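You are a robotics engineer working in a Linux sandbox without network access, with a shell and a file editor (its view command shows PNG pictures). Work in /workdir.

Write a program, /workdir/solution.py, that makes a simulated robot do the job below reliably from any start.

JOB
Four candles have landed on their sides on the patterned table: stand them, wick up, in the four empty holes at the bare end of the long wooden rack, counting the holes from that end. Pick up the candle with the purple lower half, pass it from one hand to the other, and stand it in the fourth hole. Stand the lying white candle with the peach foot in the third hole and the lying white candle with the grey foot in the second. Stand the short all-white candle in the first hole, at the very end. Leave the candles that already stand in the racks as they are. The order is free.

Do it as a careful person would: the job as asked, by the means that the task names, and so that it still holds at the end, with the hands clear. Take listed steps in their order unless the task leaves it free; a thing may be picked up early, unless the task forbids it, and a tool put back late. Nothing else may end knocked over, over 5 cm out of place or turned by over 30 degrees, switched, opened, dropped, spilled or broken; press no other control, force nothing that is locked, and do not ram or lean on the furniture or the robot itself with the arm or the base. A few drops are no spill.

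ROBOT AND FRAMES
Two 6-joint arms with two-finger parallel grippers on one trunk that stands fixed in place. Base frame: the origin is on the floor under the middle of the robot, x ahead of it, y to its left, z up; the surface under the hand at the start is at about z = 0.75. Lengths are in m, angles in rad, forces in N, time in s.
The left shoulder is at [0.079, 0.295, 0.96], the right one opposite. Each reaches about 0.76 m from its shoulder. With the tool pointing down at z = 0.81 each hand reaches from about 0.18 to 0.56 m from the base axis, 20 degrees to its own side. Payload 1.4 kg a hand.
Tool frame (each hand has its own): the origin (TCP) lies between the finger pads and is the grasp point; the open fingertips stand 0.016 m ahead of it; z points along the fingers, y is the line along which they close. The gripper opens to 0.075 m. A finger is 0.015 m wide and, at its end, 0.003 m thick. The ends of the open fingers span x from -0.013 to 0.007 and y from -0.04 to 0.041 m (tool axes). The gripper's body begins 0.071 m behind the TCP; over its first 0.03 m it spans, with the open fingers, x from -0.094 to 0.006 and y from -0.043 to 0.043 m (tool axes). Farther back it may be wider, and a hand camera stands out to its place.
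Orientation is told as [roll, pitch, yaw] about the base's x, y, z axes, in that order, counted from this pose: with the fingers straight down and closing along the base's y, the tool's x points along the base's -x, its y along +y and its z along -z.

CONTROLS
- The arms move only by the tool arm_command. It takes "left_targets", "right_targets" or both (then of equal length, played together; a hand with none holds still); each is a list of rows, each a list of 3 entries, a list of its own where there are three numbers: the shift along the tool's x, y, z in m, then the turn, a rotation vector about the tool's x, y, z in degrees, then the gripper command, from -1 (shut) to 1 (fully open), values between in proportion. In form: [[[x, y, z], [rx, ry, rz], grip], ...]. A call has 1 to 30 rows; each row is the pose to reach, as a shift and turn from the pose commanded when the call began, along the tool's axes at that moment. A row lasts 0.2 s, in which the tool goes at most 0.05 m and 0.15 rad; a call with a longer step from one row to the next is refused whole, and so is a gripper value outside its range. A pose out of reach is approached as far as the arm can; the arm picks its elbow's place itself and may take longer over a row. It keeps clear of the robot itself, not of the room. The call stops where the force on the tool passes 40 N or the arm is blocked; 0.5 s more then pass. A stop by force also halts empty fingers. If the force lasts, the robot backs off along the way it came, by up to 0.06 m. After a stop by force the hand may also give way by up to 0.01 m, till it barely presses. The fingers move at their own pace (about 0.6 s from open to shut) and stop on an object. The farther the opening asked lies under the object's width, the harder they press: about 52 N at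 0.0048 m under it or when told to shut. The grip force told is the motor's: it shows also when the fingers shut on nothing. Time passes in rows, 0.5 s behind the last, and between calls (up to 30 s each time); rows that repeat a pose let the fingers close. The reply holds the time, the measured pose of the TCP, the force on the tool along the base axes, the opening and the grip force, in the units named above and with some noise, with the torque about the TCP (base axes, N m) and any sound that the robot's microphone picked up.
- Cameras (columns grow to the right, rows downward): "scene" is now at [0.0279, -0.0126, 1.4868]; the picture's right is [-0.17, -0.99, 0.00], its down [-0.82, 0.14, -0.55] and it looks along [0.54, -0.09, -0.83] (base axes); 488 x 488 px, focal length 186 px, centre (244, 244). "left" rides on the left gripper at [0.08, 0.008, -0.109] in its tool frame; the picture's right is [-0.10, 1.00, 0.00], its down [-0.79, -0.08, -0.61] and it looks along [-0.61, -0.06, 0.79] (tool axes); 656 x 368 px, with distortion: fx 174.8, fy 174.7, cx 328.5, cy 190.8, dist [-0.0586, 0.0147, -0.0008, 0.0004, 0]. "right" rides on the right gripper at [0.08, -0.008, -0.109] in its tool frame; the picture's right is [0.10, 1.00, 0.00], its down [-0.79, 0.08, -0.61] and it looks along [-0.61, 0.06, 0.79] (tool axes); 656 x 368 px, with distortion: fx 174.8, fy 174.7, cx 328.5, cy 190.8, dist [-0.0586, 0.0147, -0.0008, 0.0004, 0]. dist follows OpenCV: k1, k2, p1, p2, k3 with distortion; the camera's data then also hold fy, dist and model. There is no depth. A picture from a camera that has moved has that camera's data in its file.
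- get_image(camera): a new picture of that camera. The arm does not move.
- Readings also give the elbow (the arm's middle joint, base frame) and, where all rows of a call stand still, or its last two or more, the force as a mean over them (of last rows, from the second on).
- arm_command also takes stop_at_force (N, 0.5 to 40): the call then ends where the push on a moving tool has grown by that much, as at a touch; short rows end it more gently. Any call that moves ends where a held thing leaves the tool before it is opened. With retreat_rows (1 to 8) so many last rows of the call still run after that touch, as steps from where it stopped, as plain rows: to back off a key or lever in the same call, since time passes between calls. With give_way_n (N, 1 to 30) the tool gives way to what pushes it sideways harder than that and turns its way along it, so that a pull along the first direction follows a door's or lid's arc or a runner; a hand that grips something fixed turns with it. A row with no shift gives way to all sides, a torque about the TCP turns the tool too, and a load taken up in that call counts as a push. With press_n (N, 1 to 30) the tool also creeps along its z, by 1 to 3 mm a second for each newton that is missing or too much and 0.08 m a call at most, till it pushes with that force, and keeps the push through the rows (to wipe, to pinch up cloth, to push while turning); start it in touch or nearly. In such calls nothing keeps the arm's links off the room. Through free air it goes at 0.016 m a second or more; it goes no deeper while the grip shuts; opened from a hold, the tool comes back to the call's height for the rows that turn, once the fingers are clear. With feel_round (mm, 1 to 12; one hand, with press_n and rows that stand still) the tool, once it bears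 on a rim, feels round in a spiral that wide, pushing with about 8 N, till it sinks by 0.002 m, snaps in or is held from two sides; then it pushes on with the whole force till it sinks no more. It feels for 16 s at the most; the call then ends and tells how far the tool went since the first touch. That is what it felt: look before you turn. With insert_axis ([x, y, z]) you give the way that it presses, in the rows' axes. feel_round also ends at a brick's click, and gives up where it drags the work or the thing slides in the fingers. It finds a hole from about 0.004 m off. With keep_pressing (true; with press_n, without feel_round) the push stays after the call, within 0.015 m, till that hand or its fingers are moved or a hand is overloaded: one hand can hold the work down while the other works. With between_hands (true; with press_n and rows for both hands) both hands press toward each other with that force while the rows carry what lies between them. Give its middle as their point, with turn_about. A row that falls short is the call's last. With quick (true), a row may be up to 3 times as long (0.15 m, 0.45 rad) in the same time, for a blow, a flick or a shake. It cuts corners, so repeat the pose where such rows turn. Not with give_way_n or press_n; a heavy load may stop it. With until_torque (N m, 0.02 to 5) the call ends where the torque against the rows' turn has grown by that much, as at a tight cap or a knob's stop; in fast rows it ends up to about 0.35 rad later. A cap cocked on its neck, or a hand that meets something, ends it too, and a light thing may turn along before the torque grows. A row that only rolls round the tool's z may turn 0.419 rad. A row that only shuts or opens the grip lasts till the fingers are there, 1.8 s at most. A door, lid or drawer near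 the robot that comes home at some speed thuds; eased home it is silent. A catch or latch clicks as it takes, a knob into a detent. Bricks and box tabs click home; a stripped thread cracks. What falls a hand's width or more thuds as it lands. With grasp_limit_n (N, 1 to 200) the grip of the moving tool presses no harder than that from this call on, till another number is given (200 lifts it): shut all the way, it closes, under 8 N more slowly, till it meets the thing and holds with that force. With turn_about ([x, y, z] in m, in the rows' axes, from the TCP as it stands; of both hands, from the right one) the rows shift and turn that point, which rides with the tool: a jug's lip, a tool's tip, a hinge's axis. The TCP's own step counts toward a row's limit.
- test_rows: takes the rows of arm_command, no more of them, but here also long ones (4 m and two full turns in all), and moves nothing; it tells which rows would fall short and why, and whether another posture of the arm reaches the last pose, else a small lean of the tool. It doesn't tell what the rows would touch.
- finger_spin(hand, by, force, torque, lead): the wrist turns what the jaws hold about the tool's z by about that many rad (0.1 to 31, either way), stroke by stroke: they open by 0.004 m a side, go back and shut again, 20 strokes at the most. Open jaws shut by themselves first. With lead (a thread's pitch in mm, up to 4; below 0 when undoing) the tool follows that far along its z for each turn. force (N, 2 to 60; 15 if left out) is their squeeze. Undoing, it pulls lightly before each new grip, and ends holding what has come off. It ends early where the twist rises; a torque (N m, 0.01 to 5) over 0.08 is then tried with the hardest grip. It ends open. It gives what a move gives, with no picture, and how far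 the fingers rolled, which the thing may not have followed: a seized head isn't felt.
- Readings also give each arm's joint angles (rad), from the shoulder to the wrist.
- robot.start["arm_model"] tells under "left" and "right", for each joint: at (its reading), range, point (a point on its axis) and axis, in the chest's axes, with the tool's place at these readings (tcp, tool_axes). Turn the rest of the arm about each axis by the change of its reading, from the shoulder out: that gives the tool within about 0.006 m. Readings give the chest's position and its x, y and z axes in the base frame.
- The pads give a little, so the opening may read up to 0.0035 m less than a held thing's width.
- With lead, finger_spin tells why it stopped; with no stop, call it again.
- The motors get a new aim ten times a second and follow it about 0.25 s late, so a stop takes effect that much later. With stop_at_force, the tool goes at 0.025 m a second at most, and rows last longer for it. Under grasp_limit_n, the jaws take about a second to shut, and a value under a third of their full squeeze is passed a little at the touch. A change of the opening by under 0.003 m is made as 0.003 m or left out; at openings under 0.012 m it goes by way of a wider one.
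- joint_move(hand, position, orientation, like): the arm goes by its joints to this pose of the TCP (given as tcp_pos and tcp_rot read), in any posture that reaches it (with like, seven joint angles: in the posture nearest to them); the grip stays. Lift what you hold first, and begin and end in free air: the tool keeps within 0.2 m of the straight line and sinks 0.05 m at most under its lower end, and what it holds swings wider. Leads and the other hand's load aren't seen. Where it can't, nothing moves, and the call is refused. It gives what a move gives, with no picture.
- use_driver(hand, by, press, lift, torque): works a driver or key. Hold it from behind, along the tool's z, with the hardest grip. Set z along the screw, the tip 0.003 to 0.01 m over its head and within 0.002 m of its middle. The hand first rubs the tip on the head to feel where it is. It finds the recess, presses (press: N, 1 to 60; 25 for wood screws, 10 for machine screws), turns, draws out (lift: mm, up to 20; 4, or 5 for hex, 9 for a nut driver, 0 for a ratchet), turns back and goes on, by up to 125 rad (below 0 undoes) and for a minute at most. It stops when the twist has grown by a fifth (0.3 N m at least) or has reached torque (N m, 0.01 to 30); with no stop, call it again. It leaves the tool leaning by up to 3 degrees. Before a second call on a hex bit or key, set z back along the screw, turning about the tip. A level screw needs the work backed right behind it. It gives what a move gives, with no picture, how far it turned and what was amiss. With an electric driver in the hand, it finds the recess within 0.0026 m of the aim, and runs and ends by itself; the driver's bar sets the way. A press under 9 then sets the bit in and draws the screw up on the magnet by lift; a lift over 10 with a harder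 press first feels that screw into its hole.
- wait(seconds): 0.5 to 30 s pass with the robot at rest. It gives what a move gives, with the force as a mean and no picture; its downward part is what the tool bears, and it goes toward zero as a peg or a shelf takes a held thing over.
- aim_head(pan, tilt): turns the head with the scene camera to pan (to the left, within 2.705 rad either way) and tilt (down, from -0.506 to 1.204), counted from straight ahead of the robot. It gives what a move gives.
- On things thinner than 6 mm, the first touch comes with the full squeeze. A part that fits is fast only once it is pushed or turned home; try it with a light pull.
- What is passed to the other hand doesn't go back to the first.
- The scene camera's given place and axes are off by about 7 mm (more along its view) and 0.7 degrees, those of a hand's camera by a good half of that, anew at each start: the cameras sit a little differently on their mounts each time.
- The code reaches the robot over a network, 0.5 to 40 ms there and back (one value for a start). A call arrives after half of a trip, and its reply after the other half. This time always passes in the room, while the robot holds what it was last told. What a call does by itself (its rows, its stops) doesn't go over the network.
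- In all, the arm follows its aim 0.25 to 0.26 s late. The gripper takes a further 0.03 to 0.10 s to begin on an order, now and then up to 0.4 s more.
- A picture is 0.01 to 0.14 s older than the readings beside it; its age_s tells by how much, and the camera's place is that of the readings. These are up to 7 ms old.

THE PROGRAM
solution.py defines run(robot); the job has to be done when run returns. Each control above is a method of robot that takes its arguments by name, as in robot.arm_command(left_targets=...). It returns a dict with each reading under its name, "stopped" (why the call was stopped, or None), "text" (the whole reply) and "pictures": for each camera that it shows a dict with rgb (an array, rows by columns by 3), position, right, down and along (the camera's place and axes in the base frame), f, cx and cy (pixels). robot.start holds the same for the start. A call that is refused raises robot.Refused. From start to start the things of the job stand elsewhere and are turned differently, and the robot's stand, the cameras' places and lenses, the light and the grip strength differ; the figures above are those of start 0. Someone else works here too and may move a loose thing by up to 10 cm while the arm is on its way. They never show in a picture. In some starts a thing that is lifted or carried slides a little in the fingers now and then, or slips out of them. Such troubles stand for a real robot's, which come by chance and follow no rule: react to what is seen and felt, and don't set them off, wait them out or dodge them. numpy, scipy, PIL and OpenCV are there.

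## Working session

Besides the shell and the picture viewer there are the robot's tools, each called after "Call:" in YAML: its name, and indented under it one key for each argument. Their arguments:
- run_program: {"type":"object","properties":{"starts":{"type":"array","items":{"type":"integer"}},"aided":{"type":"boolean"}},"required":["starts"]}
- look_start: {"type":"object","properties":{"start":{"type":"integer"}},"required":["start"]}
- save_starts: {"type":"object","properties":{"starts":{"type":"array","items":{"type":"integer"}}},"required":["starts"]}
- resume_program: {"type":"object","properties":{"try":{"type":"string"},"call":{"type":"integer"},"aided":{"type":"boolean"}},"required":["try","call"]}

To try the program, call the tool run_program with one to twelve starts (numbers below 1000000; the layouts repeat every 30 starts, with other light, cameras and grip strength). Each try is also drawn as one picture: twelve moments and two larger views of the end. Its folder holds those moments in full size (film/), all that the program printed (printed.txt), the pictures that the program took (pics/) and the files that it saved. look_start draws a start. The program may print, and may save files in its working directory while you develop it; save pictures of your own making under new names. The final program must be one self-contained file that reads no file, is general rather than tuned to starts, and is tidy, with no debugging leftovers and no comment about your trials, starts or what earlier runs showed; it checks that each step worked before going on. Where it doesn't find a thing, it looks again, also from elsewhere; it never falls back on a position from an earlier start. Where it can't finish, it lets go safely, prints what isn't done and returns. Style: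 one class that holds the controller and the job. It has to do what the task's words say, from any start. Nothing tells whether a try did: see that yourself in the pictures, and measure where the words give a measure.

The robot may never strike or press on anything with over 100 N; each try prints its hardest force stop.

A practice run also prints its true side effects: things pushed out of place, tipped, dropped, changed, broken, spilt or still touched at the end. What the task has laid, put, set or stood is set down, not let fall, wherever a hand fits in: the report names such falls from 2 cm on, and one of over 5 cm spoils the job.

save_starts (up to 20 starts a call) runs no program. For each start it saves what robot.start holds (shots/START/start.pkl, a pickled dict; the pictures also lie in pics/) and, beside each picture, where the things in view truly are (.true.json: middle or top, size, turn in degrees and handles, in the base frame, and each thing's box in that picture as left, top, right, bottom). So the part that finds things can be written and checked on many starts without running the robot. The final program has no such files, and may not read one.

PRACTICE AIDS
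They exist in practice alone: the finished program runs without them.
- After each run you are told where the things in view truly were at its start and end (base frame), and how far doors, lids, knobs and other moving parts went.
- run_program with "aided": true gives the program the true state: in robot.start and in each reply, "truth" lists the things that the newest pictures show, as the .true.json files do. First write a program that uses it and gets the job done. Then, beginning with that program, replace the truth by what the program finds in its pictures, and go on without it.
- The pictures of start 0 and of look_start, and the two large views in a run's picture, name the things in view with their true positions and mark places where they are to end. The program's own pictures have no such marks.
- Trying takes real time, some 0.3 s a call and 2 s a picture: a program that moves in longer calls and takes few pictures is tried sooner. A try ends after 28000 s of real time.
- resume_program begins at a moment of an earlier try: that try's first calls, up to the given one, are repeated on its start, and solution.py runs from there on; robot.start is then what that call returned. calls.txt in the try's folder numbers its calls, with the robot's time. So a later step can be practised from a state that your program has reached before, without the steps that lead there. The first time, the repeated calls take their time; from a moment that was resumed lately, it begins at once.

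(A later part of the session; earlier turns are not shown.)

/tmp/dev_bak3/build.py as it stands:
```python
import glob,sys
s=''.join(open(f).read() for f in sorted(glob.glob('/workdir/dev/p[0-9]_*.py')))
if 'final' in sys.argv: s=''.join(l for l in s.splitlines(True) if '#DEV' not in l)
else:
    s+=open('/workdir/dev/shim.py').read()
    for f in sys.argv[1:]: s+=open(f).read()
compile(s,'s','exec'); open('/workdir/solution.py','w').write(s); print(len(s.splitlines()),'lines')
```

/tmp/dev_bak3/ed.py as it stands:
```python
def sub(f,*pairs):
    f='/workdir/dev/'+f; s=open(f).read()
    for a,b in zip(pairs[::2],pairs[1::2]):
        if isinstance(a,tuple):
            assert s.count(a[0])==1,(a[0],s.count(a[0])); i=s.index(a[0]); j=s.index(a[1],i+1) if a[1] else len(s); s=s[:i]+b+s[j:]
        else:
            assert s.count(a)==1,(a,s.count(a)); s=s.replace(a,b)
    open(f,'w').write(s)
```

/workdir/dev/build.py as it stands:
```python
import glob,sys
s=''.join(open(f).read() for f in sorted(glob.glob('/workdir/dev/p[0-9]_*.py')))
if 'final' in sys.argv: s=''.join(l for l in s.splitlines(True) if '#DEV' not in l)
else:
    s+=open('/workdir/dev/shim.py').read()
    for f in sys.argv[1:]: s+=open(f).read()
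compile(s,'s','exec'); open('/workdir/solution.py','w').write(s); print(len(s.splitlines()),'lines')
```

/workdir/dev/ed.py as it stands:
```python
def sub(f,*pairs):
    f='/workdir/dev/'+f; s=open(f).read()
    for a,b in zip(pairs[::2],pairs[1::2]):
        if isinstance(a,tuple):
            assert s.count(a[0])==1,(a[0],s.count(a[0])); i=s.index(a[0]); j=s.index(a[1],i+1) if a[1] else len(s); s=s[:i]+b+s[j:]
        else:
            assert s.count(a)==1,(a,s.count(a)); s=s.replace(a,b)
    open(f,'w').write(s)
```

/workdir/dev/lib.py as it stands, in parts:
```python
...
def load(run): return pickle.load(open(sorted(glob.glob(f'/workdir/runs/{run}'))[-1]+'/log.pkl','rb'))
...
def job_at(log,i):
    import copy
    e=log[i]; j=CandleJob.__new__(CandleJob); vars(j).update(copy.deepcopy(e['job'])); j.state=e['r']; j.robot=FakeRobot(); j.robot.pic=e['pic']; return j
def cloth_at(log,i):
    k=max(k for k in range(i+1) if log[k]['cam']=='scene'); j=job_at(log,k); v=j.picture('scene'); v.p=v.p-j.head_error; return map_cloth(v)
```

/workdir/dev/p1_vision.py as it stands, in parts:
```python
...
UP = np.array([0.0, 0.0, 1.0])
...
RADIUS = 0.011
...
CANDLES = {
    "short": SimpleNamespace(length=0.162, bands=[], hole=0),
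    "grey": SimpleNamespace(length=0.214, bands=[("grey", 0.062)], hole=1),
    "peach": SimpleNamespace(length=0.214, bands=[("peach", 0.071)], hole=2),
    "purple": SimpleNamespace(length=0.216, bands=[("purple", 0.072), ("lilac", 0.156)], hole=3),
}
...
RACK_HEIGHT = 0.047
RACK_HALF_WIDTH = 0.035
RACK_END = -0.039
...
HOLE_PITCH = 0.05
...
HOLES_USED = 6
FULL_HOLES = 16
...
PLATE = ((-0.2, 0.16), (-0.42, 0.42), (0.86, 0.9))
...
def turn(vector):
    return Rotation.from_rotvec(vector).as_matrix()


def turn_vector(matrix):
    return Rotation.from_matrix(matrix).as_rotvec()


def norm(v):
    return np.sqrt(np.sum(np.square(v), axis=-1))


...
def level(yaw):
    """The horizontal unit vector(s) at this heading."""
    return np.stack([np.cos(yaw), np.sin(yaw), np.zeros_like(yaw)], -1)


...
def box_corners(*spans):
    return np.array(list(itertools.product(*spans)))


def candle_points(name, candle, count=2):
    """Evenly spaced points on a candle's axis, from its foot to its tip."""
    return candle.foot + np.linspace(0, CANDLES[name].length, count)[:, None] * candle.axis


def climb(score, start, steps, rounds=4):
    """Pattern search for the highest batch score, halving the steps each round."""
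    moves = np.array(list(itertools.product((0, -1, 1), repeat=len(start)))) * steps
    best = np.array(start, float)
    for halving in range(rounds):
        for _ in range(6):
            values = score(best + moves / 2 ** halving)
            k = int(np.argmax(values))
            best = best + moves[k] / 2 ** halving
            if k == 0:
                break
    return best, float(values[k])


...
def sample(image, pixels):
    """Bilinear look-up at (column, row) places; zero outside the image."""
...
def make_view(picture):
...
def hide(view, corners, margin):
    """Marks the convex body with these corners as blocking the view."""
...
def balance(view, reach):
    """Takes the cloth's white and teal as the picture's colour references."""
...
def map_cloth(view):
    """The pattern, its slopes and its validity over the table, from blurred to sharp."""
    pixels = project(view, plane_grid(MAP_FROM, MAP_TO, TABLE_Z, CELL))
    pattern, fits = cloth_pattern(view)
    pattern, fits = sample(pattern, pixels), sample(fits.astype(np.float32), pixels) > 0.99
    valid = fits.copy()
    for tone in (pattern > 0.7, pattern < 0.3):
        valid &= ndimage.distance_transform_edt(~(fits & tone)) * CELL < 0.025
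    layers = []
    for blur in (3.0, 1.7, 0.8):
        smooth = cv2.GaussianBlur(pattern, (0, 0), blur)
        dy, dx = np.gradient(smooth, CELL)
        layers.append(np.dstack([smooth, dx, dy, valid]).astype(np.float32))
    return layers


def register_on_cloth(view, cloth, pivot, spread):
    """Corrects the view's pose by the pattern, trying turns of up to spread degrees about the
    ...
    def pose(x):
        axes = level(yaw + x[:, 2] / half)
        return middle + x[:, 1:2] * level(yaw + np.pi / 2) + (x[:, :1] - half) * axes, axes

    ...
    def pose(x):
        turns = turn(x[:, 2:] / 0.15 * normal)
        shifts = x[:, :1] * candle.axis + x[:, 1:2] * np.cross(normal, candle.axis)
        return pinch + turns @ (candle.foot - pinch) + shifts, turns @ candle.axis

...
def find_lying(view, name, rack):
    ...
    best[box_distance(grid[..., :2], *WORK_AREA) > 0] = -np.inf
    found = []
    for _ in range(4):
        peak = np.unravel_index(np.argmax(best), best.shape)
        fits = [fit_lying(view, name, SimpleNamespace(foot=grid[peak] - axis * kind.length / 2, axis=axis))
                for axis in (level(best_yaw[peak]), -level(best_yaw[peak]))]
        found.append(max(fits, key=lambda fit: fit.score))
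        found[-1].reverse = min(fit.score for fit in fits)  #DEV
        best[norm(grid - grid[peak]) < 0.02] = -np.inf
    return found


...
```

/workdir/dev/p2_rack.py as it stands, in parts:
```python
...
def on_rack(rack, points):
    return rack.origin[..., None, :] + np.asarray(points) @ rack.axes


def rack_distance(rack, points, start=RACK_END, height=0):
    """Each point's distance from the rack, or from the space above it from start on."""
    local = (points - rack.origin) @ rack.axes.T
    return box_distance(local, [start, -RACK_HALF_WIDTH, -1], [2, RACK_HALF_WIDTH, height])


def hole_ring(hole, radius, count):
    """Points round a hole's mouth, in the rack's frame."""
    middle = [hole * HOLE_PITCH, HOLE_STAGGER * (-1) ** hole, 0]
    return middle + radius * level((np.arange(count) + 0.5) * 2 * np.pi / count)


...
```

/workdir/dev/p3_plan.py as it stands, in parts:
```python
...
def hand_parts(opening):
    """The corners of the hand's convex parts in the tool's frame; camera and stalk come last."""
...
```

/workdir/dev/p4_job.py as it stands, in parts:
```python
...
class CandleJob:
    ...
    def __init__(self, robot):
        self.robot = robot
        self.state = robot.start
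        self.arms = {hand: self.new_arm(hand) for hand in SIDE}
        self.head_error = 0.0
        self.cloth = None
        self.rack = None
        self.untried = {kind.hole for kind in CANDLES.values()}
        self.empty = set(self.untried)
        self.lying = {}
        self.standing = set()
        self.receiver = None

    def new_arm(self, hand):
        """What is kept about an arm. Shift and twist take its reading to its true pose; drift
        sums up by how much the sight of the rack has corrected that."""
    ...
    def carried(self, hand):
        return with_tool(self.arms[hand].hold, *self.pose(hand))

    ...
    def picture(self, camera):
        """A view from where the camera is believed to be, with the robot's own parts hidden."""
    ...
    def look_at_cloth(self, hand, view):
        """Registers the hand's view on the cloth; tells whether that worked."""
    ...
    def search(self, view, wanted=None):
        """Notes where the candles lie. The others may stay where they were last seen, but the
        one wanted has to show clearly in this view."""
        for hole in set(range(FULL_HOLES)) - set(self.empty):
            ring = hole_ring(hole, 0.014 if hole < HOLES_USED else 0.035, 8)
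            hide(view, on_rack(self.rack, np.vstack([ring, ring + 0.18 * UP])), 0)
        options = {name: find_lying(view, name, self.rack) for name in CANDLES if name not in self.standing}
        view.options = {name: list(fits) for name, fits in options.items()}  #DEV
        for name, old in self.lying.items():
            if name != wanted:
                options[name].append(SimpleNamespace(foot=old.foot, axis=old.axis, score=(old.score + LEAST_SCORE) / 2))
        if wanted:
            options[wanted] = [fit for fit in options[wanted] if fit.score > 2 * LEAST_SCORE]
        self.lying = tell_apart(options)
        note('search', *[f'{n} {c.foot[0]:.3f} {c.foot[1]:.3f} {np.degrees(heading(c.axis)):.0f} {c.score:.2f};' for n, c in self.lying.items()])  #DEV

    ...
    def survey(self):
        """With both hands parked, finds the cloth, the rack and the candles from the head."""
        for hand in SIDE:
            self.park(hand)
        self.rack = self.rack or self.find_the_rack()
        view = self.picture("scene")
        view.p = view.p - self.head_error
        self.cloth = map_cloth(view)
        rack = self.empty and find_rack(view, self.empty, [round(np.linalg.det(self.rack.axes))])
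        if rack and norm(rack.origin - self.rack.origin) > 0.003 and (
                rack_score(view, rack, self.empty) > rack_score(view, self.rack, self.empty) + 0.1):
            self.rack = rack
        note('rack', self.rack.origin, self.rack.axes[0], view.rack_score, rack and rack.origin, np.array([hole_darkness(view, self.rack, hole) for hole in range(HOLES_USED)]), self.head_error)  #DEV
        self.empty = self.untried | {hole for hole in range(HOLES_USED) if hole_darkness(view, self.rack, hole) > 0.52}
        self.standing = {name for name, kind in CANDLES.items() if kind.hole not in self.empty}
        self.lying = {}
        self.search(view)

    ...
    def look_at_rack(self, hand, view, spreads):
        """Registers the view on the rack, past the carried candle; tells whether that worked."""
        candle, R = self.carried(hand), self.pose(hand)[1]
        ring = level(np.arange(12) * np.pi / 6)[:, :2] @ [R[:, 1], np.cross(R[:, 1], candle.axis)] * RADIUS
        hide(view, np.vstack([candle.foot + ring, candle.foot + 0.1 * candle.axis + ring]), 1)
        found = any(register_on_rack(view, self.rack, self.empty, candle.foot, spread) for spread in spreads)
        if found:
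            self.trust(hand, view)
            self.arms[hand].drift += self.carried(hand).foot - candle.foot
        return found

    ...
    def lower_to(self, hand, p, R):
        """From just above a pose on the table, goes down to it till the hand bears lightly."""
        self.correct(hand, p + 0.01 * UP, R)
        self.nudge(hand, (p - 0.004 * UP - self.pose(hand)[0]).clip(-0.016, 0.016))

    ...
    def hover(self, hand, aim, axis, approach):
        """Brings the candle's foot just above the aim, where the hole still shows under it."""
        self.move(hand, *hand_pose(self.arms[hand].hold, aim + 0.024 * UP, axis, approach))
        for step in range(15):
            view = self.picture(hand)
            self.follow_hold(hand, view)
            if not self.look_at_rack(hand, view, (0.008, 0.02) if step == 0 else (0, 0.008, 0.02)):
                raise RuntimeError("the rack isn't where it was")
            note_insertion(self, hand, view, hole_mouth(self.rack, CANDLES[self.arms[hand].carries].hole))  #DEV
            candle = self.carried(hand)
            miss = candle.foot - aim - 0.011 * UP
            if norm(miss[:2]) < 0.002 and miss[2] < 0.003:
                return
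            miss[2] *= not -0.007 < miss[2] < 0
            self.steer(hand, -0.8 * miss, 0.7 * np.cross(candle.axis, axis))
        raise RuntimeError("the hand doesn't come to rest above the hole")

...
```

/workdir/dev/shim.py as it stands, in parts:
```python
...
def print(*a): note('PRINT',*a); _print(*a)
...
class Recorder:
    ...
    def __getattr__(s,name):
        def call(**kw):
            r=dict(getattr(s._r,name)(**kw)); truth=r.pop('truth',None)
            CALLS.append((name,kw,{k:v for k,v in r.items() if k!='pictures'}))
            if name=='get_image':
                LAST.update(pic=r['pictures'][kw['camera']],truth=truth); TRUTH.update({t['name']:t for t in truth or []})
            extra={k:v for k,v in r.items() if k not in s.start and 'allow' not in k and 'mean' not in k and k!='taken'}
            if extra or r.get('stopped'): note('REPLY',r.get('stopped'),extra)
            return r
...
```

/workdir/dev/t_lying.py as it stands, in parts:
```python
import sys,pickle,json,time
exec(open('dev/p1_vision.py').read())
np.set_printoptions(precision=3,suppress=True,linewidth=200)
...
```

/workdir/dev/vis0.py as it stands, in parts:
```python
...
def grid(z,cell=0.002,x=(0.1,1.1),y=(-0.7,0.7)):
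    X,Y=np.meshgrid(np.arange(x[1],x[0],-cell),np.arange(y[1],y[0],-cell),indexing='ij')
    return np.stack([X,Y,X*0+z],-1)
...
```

View /workdir/v/a.png

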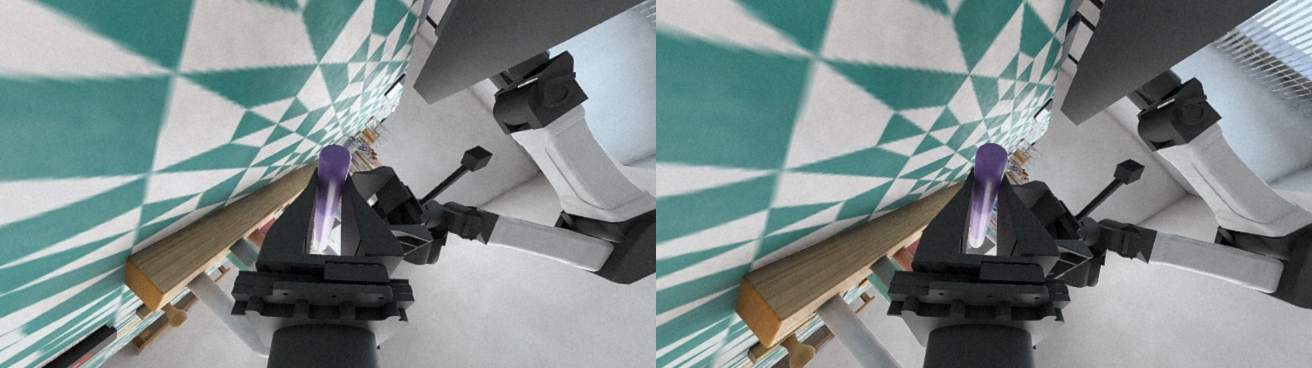

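```bash
cd /workdir; grep ' rack ' runs/019_start31/notes.txt | head -1; cat runs/019_start31/pics/209_right.json; cat > /tmp/t.py <<'E'
exec(open('/workdir/dev/lib.py').read())
from PIL import Image
def pic(n):
    d=json.load(open(f'/workdir/runs/019_start31/pics/{n}.json')); d['rgb']=np.array(Image.open(f'/workdir/runs/019_start31/pics/{n}.png').convert('RGB')); return d
he=np.array([float(x) for x in [l for l in open('/workdir/runs/019_start31/notes.txt') if ' rack ' in l][0].split('[')[-1].strip(']\n').split()])
v=make_view(pic('192_scene')); hide(v,box_corners(*PLATE),1); balance(v,1.3); v.p=v.p-he; cloth=map_cloth(v)
LA=Rotation.from_matrix(np.array([[0.10,1,0],[-0.79,0.08,-0.61],[-0.61,0.06,0.79]]).T).as_matrix(); la=np.array([0.08,-0.008,-0.109])
for n in ('209_right','233_right'):
  for sh,tw in (([8.4,14.5,-.3],[1.4,3.3,-5.7]),([8,6.7,.5],[1.5,-4.2,-4.8]),([0,0,0],[0,0,0])):
    for spread in (2,6,12):
        v=make_view(pic(n)); R=v.R@LA.T; p=v.p-R@la+np.array(sh)/1000; R0=R; p0=v.p-R@la; R=R@turn(np.radians(tw)); v.p=p+R@la; v.R=R@LA
        parts=hand_parts(0.021)[:-2]; parts.append(np.vstack(parts[:4]))
        for part in parts: hide(v,p+part@R.T,2)
        balance(v,0.6); z=v.p[2]
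        ok=register_on_cloth(v,cloth,p,spread); Rs=v.R@LA.T
        print(n,tw,spread,ok,round(v.match,3),round(z,3),(v.p-Rs@la-p0)*1000,np.degrees(turn_vector(R0.T@Rs)))
E
python /tmp/t.py
```

```text
c7 p1 rack [0.502 -0.028 0.797] [0.003 1.000 -0.000] 1.436 [0.502 -0.028 0.797] [0.676 0.724 0.695 0.719 0.225 0.699] [-0.002 0.000 0.002]
{"position": [0.2465, -0.1235, 0.8372], "right": [-0.5459, 0.3264, 0.7716], "down": [0.6858, -0.355, 0.6354], "along": [0.4813, 0.876, -0.03], "f": 174.8, "cx": 328.5, "cy": 190.8, "fy": 174.7, "dist": [-0.0586, 0.0147, -0.0008, 0.0004, 0], "model": "radial", "age_s": 0.032}209_right [1.4, 3.3, -5.7] 2 False 0.722 0.838 [ 8.4 14.5 -0.3] [ 1.4  3.3 -5.7]
209_right [1.4, 3.3, -5.7] 6 False 0.722 0.838 [ 8.4 14.5 -0.3] [ 1.4  3.3 -5.7]
209_right [1.4, 3.3, -5.7] 12 False 0.722 0.838 [ 8.4 14.5 -0.3] [ 1.4  3.3 -5.7]
209_right [1.5, -4.2, -4.8] 2 False 0.732 0.829 [8.  6.7 0.5] [ 1.5 -4.2 -4.8]
209_right [1.5, -4.2, -4.8] 6 False 0.732 0.829 [8.  6.7 0.5] [ 1.5 -4.2 -4.8]
209_right [1.5, -4.2, -4.8] 12 False 0.732 0.829 [8.  6.7 0.5] [ 1.5 -4.2 -4.8]
209_right [0, 0, 0] 2 False 0.605 0.837 [0. 0. 0.] [ 0. -0.  0.]
209_right [0, 0, 0] 6 False 0.728 0.837 [0. 0. 0.] [ 0. -0.  0.]
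209_right [0, 0, 0] 12 False 0.728 0.837 [0. 0. 0.] [ 0. -0.  0.]
233_right [1.4, 3.3, -5.7] 2 False 0.637 0.849 [ 8.4 14.5 -0.3] [ 1.4  3.3 -5.7]
233_right [1.4, 3.3, -5.7] 6 False 0.637 0.849 [ 8.4 14.5 -0.3] [ 1.4  3.3 -5.7]
233_right [1.4, 3.3, -5.7] 12 False 0.637 0.849 [ 8.4 14.5 -0.3] [ 1.4  3.3 -5.7]
233_right [1.5, -4.2, -4.8] 2 False 0.642 0.84 [8.  6.7 0.5] [ 1.5 -4.2 -4.8]
233_right [1.5, -4.2, -4.8] 6 False 0.642 0.84 [8.  6.7 0.5] [ 1.5 -4.2 -4.8]
233_right [1.5, -4.2, -4.8] 12 False 0.642 0.84 [8.  6.7 0.5] [ 1.5 -4.2 -4.8]
233_right [0, 0, 0] 2 False 0.639 0.848 [0. 0. 0.] [ 0. -0. -0.]
233_right [0, 0, 0] 6 False 0.639 0.848 [0. 0. 0.] [ 0. -0. -0.]
233_right [0, 0, 0] 12 False 0.639 0.848 [0. 0. 0.] [ 0. -0. -0.]
```

```bash
cd /workdir; cat dev/p2_rack.py; cat dev/t_f.py
```

```text
# ---------------------------------------------------------------- the rack in pictures

def make_rack(x, y, yaw, mirror):
    """One or a batch of rack frames; with mirror -1 the first hole lies right of the middle line."""
    along = level(yaw)
    axes = np.stack([along, np.cross(UP, along) * np.asarray(mirror)[..., None], along * 0 + UP], -2)
    return SimpleNamespace(origin=np.stack([x, y, x * 0 + RACK_TOP_Z], -1), axes=axes)


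def on_rack(rack, points):
    return rack.origin[..., None, :] + np.asarray(points) @ rack.axes


def rack_distance(rack, points, start=RACK_END, height=0):
    """Each point's distance from the rack, or from the space above it from start on."""
    local = (points - rack.origin) @ rack.axes.T
    return box_distance(local, [start, -RACK_HALF_WIDTH, -1], [2, RACK_HALF_WIDTH, height])


def hole_ring(hole, radius, count):
    """Points round a hole's mouth, in the rack's frame."""
    middle = [hole * HOLE_PITCH, HOLE_STAGGER * (-1) ** hole, 0]
    return middle + radius * level((np.arange(count) + 0.5) * 2 * np.pi / count)


def hole_mouth(rack, hole):
    return on_rack(rack, hole_ring(hole, 0, 1))[0]


def hole_darkness(view, rack, hole):
    """0 if the hole is hidden or as light as the wood round it, 1 if it is black."""
    inner, outer = (project(view, on_rack(rack, hole_ring(hole, r, 8))) for r in (0.006, 0.017))
    seen = sample(view.free, outer)
    wood = (dot(sample(view.colour, outer).max(-1), seen) / (seen.sum(-1) + 0.01))[..., None]
    dark = np.maximum(wood - sample(view.colour, inner).max(-1), 0) / (wood + 20)
    return np.mean(dark * sample(view.free, inner), -1)


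def rack_score(view, rack, empty):
    """How well rack poses fit the picture: dark holes in a strip of wood that ends beside them."""
    near = np.sign(dot(view.p - rack.origin, rack.axes[..., 1, :]))[..., None, None]

    def wood(*spans):
        pixels = project(view, on_rack(rack, box_corners(*spans) * np.where([0, 1, 0], near, 1)))
        return np.mean((woodness(shades(view, sample(view.colour, pixels))) - 0.5) * sample(view.free, pixels), -1)

    lengthwise, crosswise = np.arange(RACK_END + 0.006, 0.2, 0.015), np.linspace(-0.028, 0.028, 7)
    sides = (wood(lengthwise, [-0.03, 0.03], [0]) * 2 - wood(lengthwise, [-0.041], [0])
             - wood(lengthwise, [0.041], [-RACK_HEIGHT]))
    end = wood([RACK_END + 0.006], crosswise, [0]) - wood([RACK_END - 0.008, RACK_END - 0.025], crosswise, [0])
    holes = np.mean([hole_darkness(view, rack, hole) for hole in empty], 0)
    return holes + 0.25 * (sides + end)


def find_rack(view, empty, mirrors, height_leeway=1e-6):
    """Tries every dark spot in wood as one of the empty holes. None if there is no rack."""
    grid = plane_grid(MAP_FROM, MAP_TO, RACK_TOP_Z, CELL)
    s = shades(view, sample(view.colour, project(view, grid)))
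    spot = ndimage.gaussian_filter(s.light, 8) - ndimage.gaussian_filter(s.light, 2.5)
    spot *= ndimage.gaussian_filter(woodness(s) * ramp(s.light, 0.4, 0.7), 8)
    peaks = np.flatnonzero(spot == ndimage.maximum_filter(spot, 15))
    spots = grid.reshape(-1, 3)[peaks[np.argsort(-spot.flat[peaks])[:16]]]
    yaws = np.radians(np.arange(0, 360, 2.5))
    guesses = []
    for mirror, hole in itertools.product(mirrors, {min(empty), max(empty)}):
        offsets = on_rack(make_rack(yaws * 0, yaws * 0, yaws, mirror), hole_ring(hole, 0, 1))[:, 0]
        poses = np.vstack([np.c_[(place - offsets)[:, :2], yaws] for place in spots])

        def score(x):
            return rack_score(view, make_rack(*x.T, mirror), empty)

        for start in poses[np.argsort(-score(poses))[:3]]:
            pose, value = climb(score, start, [0.002, 0.002, 0.02], 3)
            guesses.append((value, make_rack(*pose, mirror)))
    value, rack = max(guesses, key=lambda guess: guess[0])
    dark = [hole for hole in range(HOLES_USED) if hole_darkness(view, rack, hole) > 0.4]
    leeway = [0.03, 0.03, height_leeway, 1e-6, 1e-6, 0.1]
    fit = align_rack(view, rack, dark, rack.origin, leeway, (4, 3, 3, 2, 2))
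    view.rack_score = value  #DEV
    if value < 0.7 or fit.on_holes < 12:
        return None
    return SimpleNamespace(origin=rack.origin + fit.shift, axes=rack.axes @ fit.swing.T)


def rack_edges(view, rack, empty):
    """Points on the rack's edges and hole rims, points just off the wood beside them, points
    farther along the same edge, and which of them belong to empty holes."""
    eye = (view.p - rack.origin) @ rack.axes.T
    near = np.sign(eye[1]) * (RACK_HALF_WIDTH - 0.001)
    rows = []
    for x in np.r_[RACK_END + 0.005:0.26:0.005, 0.26:0.5:0.02]:
        rows.append(([x, -near, 0], [0, -near, 0], [1, 0, 0], 0))
        rows.append(([x, near, 0], [0, near, 0], [1, 0, 0], 0))
        rows.append(([x, near, 0.001 - RACK_HEIGHT], [0, near, 0], [1, 0, 0], 0))
    for t in np.linspace(0.1, 0.9, 16):
        if eye[0] > RACK_END:
            rows.append(([RACK_END + 0.001, near * (2 * t - 1), 0], [-1, 0, 0], [0, 1, 0], 0))
        side = near if eye[0] > RACK_END else -near
        rows.append(([RACK_END + 0.001, side, -RACK_HEIGHT * t], [-1, 0, 0], UP, 0))
    for hole in range(HOLES_USED):
        for point in hole_ring(hole, HOLE_RADIUS, 24):
            inward = hole_ring(hole, 0, 1)[0] - point
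            if hole in empty or unit(inward[:2]) @ unit((point - eye)[:2]) > 0.4:
                rows.append((point, inward, np.cross(UP, inward), hole in empty))
    points, outward, onward, is_hole = (np.array(column, float) for column in zip(*rows))
    return (on_rack(rack, points), on_rack(rack, points + 1e-4 * unit(outward)),
            on_rack(rack, points + 1e-4 * unit(onward)), is_hole > 0)


def wood_edges(view, at, normal, is_hole, reach):
    """How far along each normal, within reach pixels, the wood ends, and how surely (0 to 1)."""
    steps = np.arange(-reach - 2, reach + 2.1, 0.5)
    pixels = at[:, None] + steps[:, None] * normal[:, None]
    colours, free = sample(view.colour, pixels), sample(view.free, pixels) > 0.99
    s = shades(view, colours)
    change = norm(colours[:, 2:-4] - colours[:, 4:-2]) / (norm(colours).max(1)[:, None] + 40)
    change += 2 * np.maximum(s.blue[:, 4:-2] - s.blue[:, 2:-4], 0) * ~is_hole[:, None]
    # The inside of a hole is dark wood, which doesn't count.
    lit = ramp(s.light / (s.light.max(1)[:, None] + 0.01), 0.5, 0.7)
    strength = change * (woodness(s) * np.where(is_hole[:, None], lit, 1))[:, :-6] * free[:, :-6] * free[:, 6:]
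    steps = steps[3:-3]
    peak = steps[np.argmax(np.minimum(strength, 0.07 + 0.3 * strength) * (1 - 0.4 * (steps / reach) ** 2), 1)]
    for _ in range(2):
        share = change ** 2 * ramp(np.abs(steps - peak[:, None]), 2.0, 1.5)
        peak = share @ steps / (share.sum(1) + 1e-9)
    return peak, ramp(strength.max(1), 0.025, 0.07) * free[:, 3:-3][:, np.abs(steps) < 2].all(1)


def align_rack(view, rack, empty, pivot, leeway, reaches):
    """The shift and swing about the pivot (6 numbers, each held back by its leeway) that lay the
    rack's edges onto those in the picture, sought within ever fewer pixels. With them, how many
    points agree on the rims of empty holes, and the weight of all that agree and all that show."""
    points, outside, onward, is_hole = rack_edges(view, rack, empty)

    def pixels(where, motion):
        return project(view, (where - pivot) @ turn(motion[3:6]).T + pivot + motion[:3])

    motion = np.zeros(8)
    for reach in reaches:
        at = pixels(points, motion)
        normal = unit(pixels(onward, motion) - at) @ [[0, 1], [-1, 0]]
        normal *= np.sign(dot(normal, pixels(outside, motion) - at))[:, None]
        offset, trust = wood_edges(view, at, normal, is_hole, reach)
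        slopes = [dot(pixels(points, motion + 1e-5 * e) - at, normal) / 1e-5 for e in np.eye(8)[:6]]
        # The last two unknowns are the pixels by which glare widens the wood.
        J = np.column_stack(slopes + [is_hole, ~is_hole])
        stiffness, step = 1 / np.r_[leeway, 0.5, 0.3] ** 2, np.zeros(8)
        for width in (0.6 * reach, 0.4 * reach, 0.3 * reach):
            error = offset - J[:, 6:] @ motion[6:]
            weight = trust * np.where(is_hole, 1, 0.3) / (1 + ((error - J @ step) / width) ** 2) ** 2
            step = np.linalg.solve(J.T @ (J * weight[:, None]) + np.diag(stiffness),
                                   J.T @ (weight * error) - stiffness * motion)
        motion += step
    view.debug = (at, at + normal * offset[:, None], weight, motion)  #DEV
    agree = trust * (np.abs(offset) < 1.2)
    return SimpleNamespace(shift=motion[:3], swing=turn(motion[3:6]), on_holes=agree @ is_hole,
                           agreeing=agree @ (1 + 2 * is_hole), shown=sample(view.free, at) @ (1 + 2 * is_hole))


def register_on_rack(view, rack, empty, pivot, spread):
    """Corrects the view's pose by the rack. With a spread, shifts of up to that many metres and
    some turns about the pivot are tried. Leaves the view alone and returns False if the rack
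    doesn't match."""
    def attempt(swing):
        axes, origin = rack.axes @ turn(swing).T, pivot + turn(swing) @ (rack.origin - pivot)
        shifts = box_corners(*[np.linspace(-spread, spread, 1 + int(spread / 0.002))] * 3)
        scores = rack_score(view, SimpleNamespace(origin=origin + shifts, axes=axes), empty)
        shift = shifts[np.argmax(scores - 5 * norm(shifts))]
        guess = SimpleNamespace(origin=origin + shift, axes=axes)
        reaches = (16, 12, 9, 6, 4, 3, 2, 2) if spread else (6, 4, 3, 2, 2)
        fit = align_rack(view, guess, empty, pivot + shift, [0.006] * 3 + [0.02] * 3, reaches)
        fit.shift, fit.swing = shift + fit.shift, fit.swing @ turn(swing)
        return fit

    swings = np.vstack([np.zeros((1, 3))] + [box_corners(*[(-0.035, 0.035)] * 3)] * (spread > 0))
    fit = max(map(attempt, swings), key=lambda fit: fit.agreeing)
    view.match = round(fit.on_holes) * 1000 + round(fit.agreeing)  #DEV
    if fit.agreeing < max(0.65 * fit.shown, 70):
        return False
    view.p, view.R = pivot + (view.p - pivot - fit.shift) @ fit.swing, fit.swing.T @ view.R
    return True
exec(open('/workdir/dev/lib.py').read())
import multiprocessing as mp
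cv2.setNumThreads(1)
def shot(n):
    st=pickle.load(open(f'/workdir/shots/{n}/start.pkl','rb')); tr=json.load(open(f'/workdir/shots/{n}/pics/000_scene.true.json')); tr=tr if isinstance(tr,list) else tr['things']
    r=FakeRobot(); r.start=st; r.pic=st['pictures']['scene']; j=CandleJob(r); T={t['name']:t for t in tr}
    c=T['end drying rack']['centre'] if 'end drying rack' in T else None
    if c is None: return None
    j.rack=make_rack(np.float64(c[0]-0.001),np.float64(c[1]-0.232),np.float64(np.pi/2),-1)
    return j,T,np.zeros(3),'scene'
def logged(run,i):
    log=load(run); j=job_at(log,i); T={t['name']:t for t in log[i]['truth']}; T0={t['name']:t for t in log[1]['truth']}
    off=hole_mouth(log[1]['job']['rack'],1)-T0[HN[1]]['top']; off[2]=0
    if log[i]['cam']!='scene': j.cloth=cloth_at(log,i)
    else: j.empty=log[min(i+1,len(log)-1)]['job']['empty']
    return j,T,off,log[i]['cam']
def one(case):
    x=shot(case[0]) if len(case)==1 else logged(*case[:2])
    if x is None: return []
    j,T,off,cam=x
    if len(case)==3: j.robot.pic=dict(j.robot.pic,rgb=np.clip(j.robot.pic['rgb']*case[2],0,255).astype(np.uint8))
    if cam=='scene': v=j.picture('scene'); v.p=v.p-j.head_error
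    else: v=j.look(cam)
    j.lying={}; out=[]; j.standing=set(); j.search(v)
    for name in CANDLES:
        t=T.get(TN[name]); v.found=v.options[name]
        if t is None or t['centre'][2]>0.8:
            out.append((case,name,None,j.lying[name].score if name in j.lying else 0,0,v.white.mean(),None)); continue
        good=lambda f: norm(f.foot+f.axis*t['size'][2]/2-t['centre']-off)<0.022
        ts=max([f.score for f in v.found if good(f)],default=-1); fb=j.lying.get(name); fb=None if fb is None or good(fb) else fb
        if name=='short' and name in j.lying: print('dir',round(j.lying[name].axis[0],1),round(j.lying[name].score-j.lying[name].reverse,2),end='; ',flush=True)
        free=sample(v.free,project(v,np.array(t['centre'])+off+np.linspace(-0.1,0.09,10)[:,None]*[1,0,0])).mean()
        out.append((case,name,ts,fb.score if fb else -1,free,v.white.mean(),fb and np.r_[fb.foot[:2],heading(fb.axis)].round(2)))
    return out
if __name__=='__main__':
    cases=[]
    if 'shots' in sys.argv: cases+=[(int(os.path.basename(d)),) for d in sorted(glob.glob('/workdir/shots/*'))]
    for a in sys.argv[2:]:
      for run in sorted(glob.glob('/workdir/runs/'+a)):
        run=os.path.basename(run); log=load(run)
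        if sys.argv[1]=='scene': cases+=[(run,i) for i,e in enumerate(log) if e['cam']=='scene' and i][:4]
        if sys.argv[1]=='over': cases+=[(run,1,g) for g in(1.15,1.3)]
        if sys.argv[1]=='hand': cases+=[(run,i) for i,e in enumerate(log) if 'look_down_on' in e['tag']][:5]
    R=sum(mp.Pool(2).map(one,cases),[])
    for name in CANDLES:
        r=np.array([x[2:5] for x in R if x[1]==name and x[2] is not None and x[4]>0.85]); f=np.array([x[3] for x in R if x[1]==name])
        if len(r): print(name,len(r),'true pct0/10/50',np.percentile(r[:,0],[0,10,50]).round(2),'false 50/90/100',np.percentile(f,[50,90,100]).round(2))
    bad=[x for x in R if (x[2] is not None and x[4]>0.85 and x[2]<max(x[3]+0.05,0.13)) or x[3]>0.14]
    for x in bad[:int(os.environ.get('N',14))]: print(x[0],x[1],x[2] and round(x[2],2),round(x[3],2),round(x[4],1),round(x[5]),x[6])
    print(len(bad),'bad')
```

```bash
cd /workdir/dev; (time python t_f.py hand '018*' 2>&1 | sed 's/dir [^;]*; //g') 2>&1 | tail -22; cat > e.py <<'E'
from ed import sub
sub('p4_job.py',
'''        for hole in set(range(FULL_HOLES)) - set(self.empty):
            ring = hole_ring(hole, 0.014 if hole < HOLES_USED else 0.035, 8)
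            hide(view, on_rack(self.rack, np.vstack([ring, ring + 0.18 * UP])), 0)
''','''        hide_rack(view, self.rack, self.empty)
''',
'''        self.cloth = map_cloth(view)
        rack = self.empty''','''        rack = self.empty''',
'''        self.lying = {}
        self.search(view)
''','''        self.lying = {}
        self.search(view)
        for name, candle in self.lying.items():
            hide(view, candle_hull(candle, CANDLES[name].length), 0)
        self.cloth = map_cloth(view)
''',
'''        candle, R = self.carried(hand), self.pose(hand)[1]
        ring = level(np.arange(12) * np.pi / 6)[:, :2] @ [R[:, 1], np.cross(R[:, 1], candle.axis)] * RADIUS
        hide(view, np.vstack([candle.foot + ring, candle.foot + 0.1 * candle.axis + ring]), 1)
''','''        candle = self.carried(hand)
        hide(view, candle_hull(candle, 0.1), 1)
''',
'''.clip(-0.016, 0.016))''','''.clip(-0.016, 0.016), stride=0.003)''')
sub('p1_vision.py',
'''def climb(''','''def candle_hull(candle, length):
    """Points round both ends of so much of a candle."""
    across = np.linalg.svd(candle.axis[None])[2][1:]
    ring = candle.foot + RADIUS * level(np.arange(12) * np.pi / 6)[:, :2] @ across
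    return np.vstack([ring, ring + length * candle.axis])


def climb(''',
'''sample(fits.astype(np.float32), pixels) > 0.99
    valid''','''sample(fits * view.free, pixels) > 0.99
    valid''',
'''        best[norm(grid - grid[peak]) < 0.02] = -np.inf
    return found
''','''        best[norm(grid - grid[peak]) < 0.02] = -np.inf
    return [fit for fit in found if rack_distance(rack, candle_points(name, fit, 10)).min() > -0.01]
''')
sub('p2_rack.py',
'''def hole_darkness(''','''def hide_rack(view, rack, empty):
    """Marks the rack and what stands in it as blocking the view."""
    piece = box_corners((RACK_END, -RACK_END), (-RACK_HALF_WIDTH, RACK_HALF_WIDTH), (-RACK_HEIGHT, 0))
    for hole in range(FULL_HOLES):
        hide(view, on_rack(rack, piece + [hole * HOLE_PITCH, 0, 0]), 0)
        if hole not in empty:
            ring = hole_ring(hole, 0.014 if hole < HOLES_USED else 0.035, 8)
            hide(view, on_rack(rack, np.vstack([ring, ring + 0.18 * UP])), 0)


def hole_darkness(''')
sub('lib.py',"v.p=v.p-j.head_error; return map_cloth(v)","""v.p=v.p-j.head_error
    if old: return map_cloth(v)
    n=log[k+1]['job']; hide_rack(v,n['rack'],n['empty'])
    for name,c in n['lying'].items(): hide(v,candle_hull(c,CANDLES[name].length),0)
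    return map_cloth(v)""","def cloth_at(log,i):","def cloth_at(log,i,old=False):")
E
python e.py;  (time python t_f.py hand '018*' 2>&1 | sed 's/dir [^;]*; //g') 2>&1 | tail -22
```

```text
short 8 true pct0/10/50 [0.45 0.45 0.49] false 50/90/100 [0.   0.13 0.17]
grey 17 true pct0/10/50 [0.31 0.34 0.39] false 50/90/100 [-1.  0.  0.]
peach 17 true pct0/10/50 [0.32 0.34 0.4 ] false 50/90/100 [0. 0. 0.]
purple 30 true pct0/10/50 [0.27 0.28 0.31] false 50/90/100 [-1. -1. -1.]
('018_start11', 18) short None 0.14 0 244 None
('018_start13', 50) short None 0.17 0 244 None
('018_start17', 51) short None 0.14 0 228 None
3 bad

real	2m39.334s
user	4m35.441s
sys	0m1.289s
short 8 true pct0/10/50 [0.45 0.45 0.49] false 50/90/100 [0.   0.14 0.17]
grey 17 true pct0/10/50 [0.31 0.34 0.39] false 50/90/100 [-1.  0.  0.]
peach 17 true pct0/10/50 [0.32 0.34 0.4 ] false 50/90/100 [0. 0. 0.]
purple 30 true pct0/10/50 [0.27 0.28 0.31] false 50/90/100 [-1. -1. -1.]
('018_start11', 18) short None 0.14 0 244 None
('018_start13', 50) short None 0.17 0 244 None
('018_start16', 20) short None 0.15 0 228 None
('018_start17', 51) short None 0.14 0 228 None
4 bad

real	2m42.423s
user	4m43.369s
sys	0m1.129s
```

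```bash
cd /workdir/dev; cat > t_cl.py <<'E'
exec(open('/workdir/dev/lib.py').read())
import multiprocessing as mp, collections
cv2.setNumThreads(1)
def one(run):
    log=load(run); out=[]; cache={}
    for i,e in enumerate(log):
        if e['cam']=='scene': cache={}; continue
        tag=[t for t in e['tag'] if t not in('look','picture')][-1]
        if tag in('hover','enter_hole'): continue
        r=[]
        for old in (True,False):
            j=job_at(log,i); 
            if old not in cache: cache[old]=cloth_at(log,i,old)
            j.cloth=cache[old]; v=j.picture(e['cam']); ok=j.look_at_cloth(e['cam'],v); r.append((ok,getattr(v,'match',0),*j.pose(e['cam'])))
        out.append((tag,run,i,r[0][0],r[1][0],r[0][1],r[1][1],norm(r[0][2]-r[1][2])*1000,np.degrees(norm(turn_vector(r[0][3].T@r[1][3])))))
    return out
if __name__=='__main__':
    R=sum(mp.Pool(2).map(one,[os.path.basename(d) for d in sorted(glob.glob('/workdir/runs/'+sys.argv[1]))]),[])
    for tag in sorted({r[0] for r in R}):
        a=np.array([r[3:] for r in R if r[0]==tag],float)
        print(tag,len(a),'ok',a[:,:2].sum(0),'match old',np.percentile(a[:,2],[0,10,50]),'new',np.percentile(a[:,3],[0,10,50]),'diff mm',np.percentile(a[:,4],[50,90,100]),'deg',np.percentile(a[:,5],[50,90,100]))
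    for r in R:
        if r[7]>2 or not r[4]: print(r[:5],np.array(r[5:]))
E
time python t_cl.py '018*'
```

```text
grasp 76 ok [76. 76.] match old [0.897 0.911 0.936] new [0.9   0.915 0.938] diff mm [0.052 0.172 0.231] deg [0.006 0.02  0.039]
look_down_on 40 ok [40. 40.] match old [0.932 0.939 0.957] new [0.932 0.939 0.96 ] diff mm [0.08  0.194 0.311] deg [0.009 0.023 0.028]
pass_over 16 ok [16. 16.] match old [0.874 0.891 0.931] new [0.875 0.9   0.931] diff mm [0.065 0.13  0.268] deg [0.033 0.139 0.159]
stand 32 ok [30. 32.] match old [0.698 0.789 0.87 ] new [0.796 0.857 0.901] diff mm [ 0.88   2.675 21.465] deg [0.123 0.447 3.049]
watch_offer 24 ok [24. 24.] match old [0.919 0.926 0.944] new [0.919 0.926 0.945] diff mm [0.061 0.151 0.193] deg [0.035 0.066 0.08 ]
('stand', '018_start11', 57, False, True) [0.729 0.879 2.778 1.036]
('stand', '018_start16', 23, False, True) [ 0.698  0.796 21.465  3.049]
('stand', '018_start16', 37, True, True) [0.888 0.927 5.121 0.648]
('stand', '018_start18', 38, True, True) [0.889 0.906 3.609 0.47 ]
real	0m35.309s
user	1m0.713s
sys	0m0.770s
```

```bash
cd /workdir; python - <<'E'
import sys; sys.path.insert(0,'dev')
from ed import sub
sub('shim.py',"and k!='taken'}","and k not in('taken','stops so far')}")
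E
python dev/build.py; sed -n 186,192p runs/019_start32/calls.txt; sed -n 162,166p runs/019_start32/calls.txt
```

```text
1515 lines
186 366.7 s get_image
187 372.6 s arm_command
188 377.6 s arm_command
189 377.6 s get_image
190 383.7 s arm_command
191 383.7 s get_image
192 389.7 s arm_command
162 286.0 s arm_command
163 291.9 s arm_command
164 292.6 s arm_command
165 292.7 s get_image
166 300.0 s arm_command
```

Call:
resume_program:
  try: "019_start32"
  call: 190
  aided: true

```text
start 32: the program ran to its end; ended at 491 s after 87 calls; force stops 0; side effects: none; picture: runs/020_start32/film.png
truly, at the start (base frame, m): lilac dipped candle middle [0.383, -0.2, 0.761], turned 90.0 degrees; third free rack hole top [0.482, 0.018, 0.773], turned 90.0 degrees; drying block middle [1.539, -1.096, 0.823], turned -69.0 degrees; peach dipped candle middle [0.349, 0.117, 0.761], turned 90.0 degrees; fourth free rack hole top [0.512, -0.032, 0.773], turned 90.0 degrees; grey dipped candle middle [0.349, 0.017, 0.761], turned 90.0 degrees; fifth free rack hole top [0.482, -0.082, 0.773], turned 90.0 degrees; short candle middle [0.357, -0.1, 0.761], turned 90.0 degrees; last free rack hole top [0.512, -0.132, 0.773], turned 90.0 degrees; gold dot candle middle [0.512, 0.068, 0.886], turned -150.0 degrees; dotted candle middle [0.475, 0.217, 0.875], turned 159.0 degrees; mint dipped candle middle [0.499, 0.181, 0.875], turned 161.0 degrees; end drying rack middle [0.498, 0.1, 0.773], turned 90.0 degrees; copper painted candle middle [0.497, 0.247, 0.876], turned 160.0 degrees; cloud pattern candle middle [0.472, 0.289, 0.875], turned 157.0 degrees; plastic pot middle [0.394, 0.327, 0.775], turned 90.0 degrees
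truly, at the end (base frame, m): lilac dipped candle middle [0.478, 0.019, 0.886], turned -139.0 degrees; third free rack hole top [0.478, 0.018, 0.773], turned 89.0 degrees; drying block middle [1.539, -1.096, 0.823], turned -69.0 degrees; peach dipped candle middle [0.507, -0.032, 0.886], turned 99.0 degrees; fourth free rack hole top [0.507, -0.032, 0.773], turned 89.0 degrees; grey dipped candle middle [0.477, -0.082, 0.886], turned 88.0 degrees; fifth free rack hole top [0.476, -0.082, 0.773], turned 89.0 degrees; short candle middle [0.506, -0.132, 0.86], turned 111.0 degrees; last free rack hole top [0.505, -0.132, 0.773], turned 89.0 degrees; paint brush middle [0.402, 0.466, 0.809], turned -43.0 degrees; ribbed glass middle [0.315, 0.547, 0.806], turned 90.0 degrees; paint brush middle [0.397, 0.478, 0.804], turned -45.0 degrees; paint brush middle [0.392, 0.579, 0.821], turned -10.0 degrees; paint brush middle [0.399, 0.574, 0.828], turned -7.0 degrees; paint brush middle [0.407, 0.576, 0.824], turned -4.0 degrees; mobile phone middle [0.185, 0.418, 0.754], turned 92.0 degrees
```

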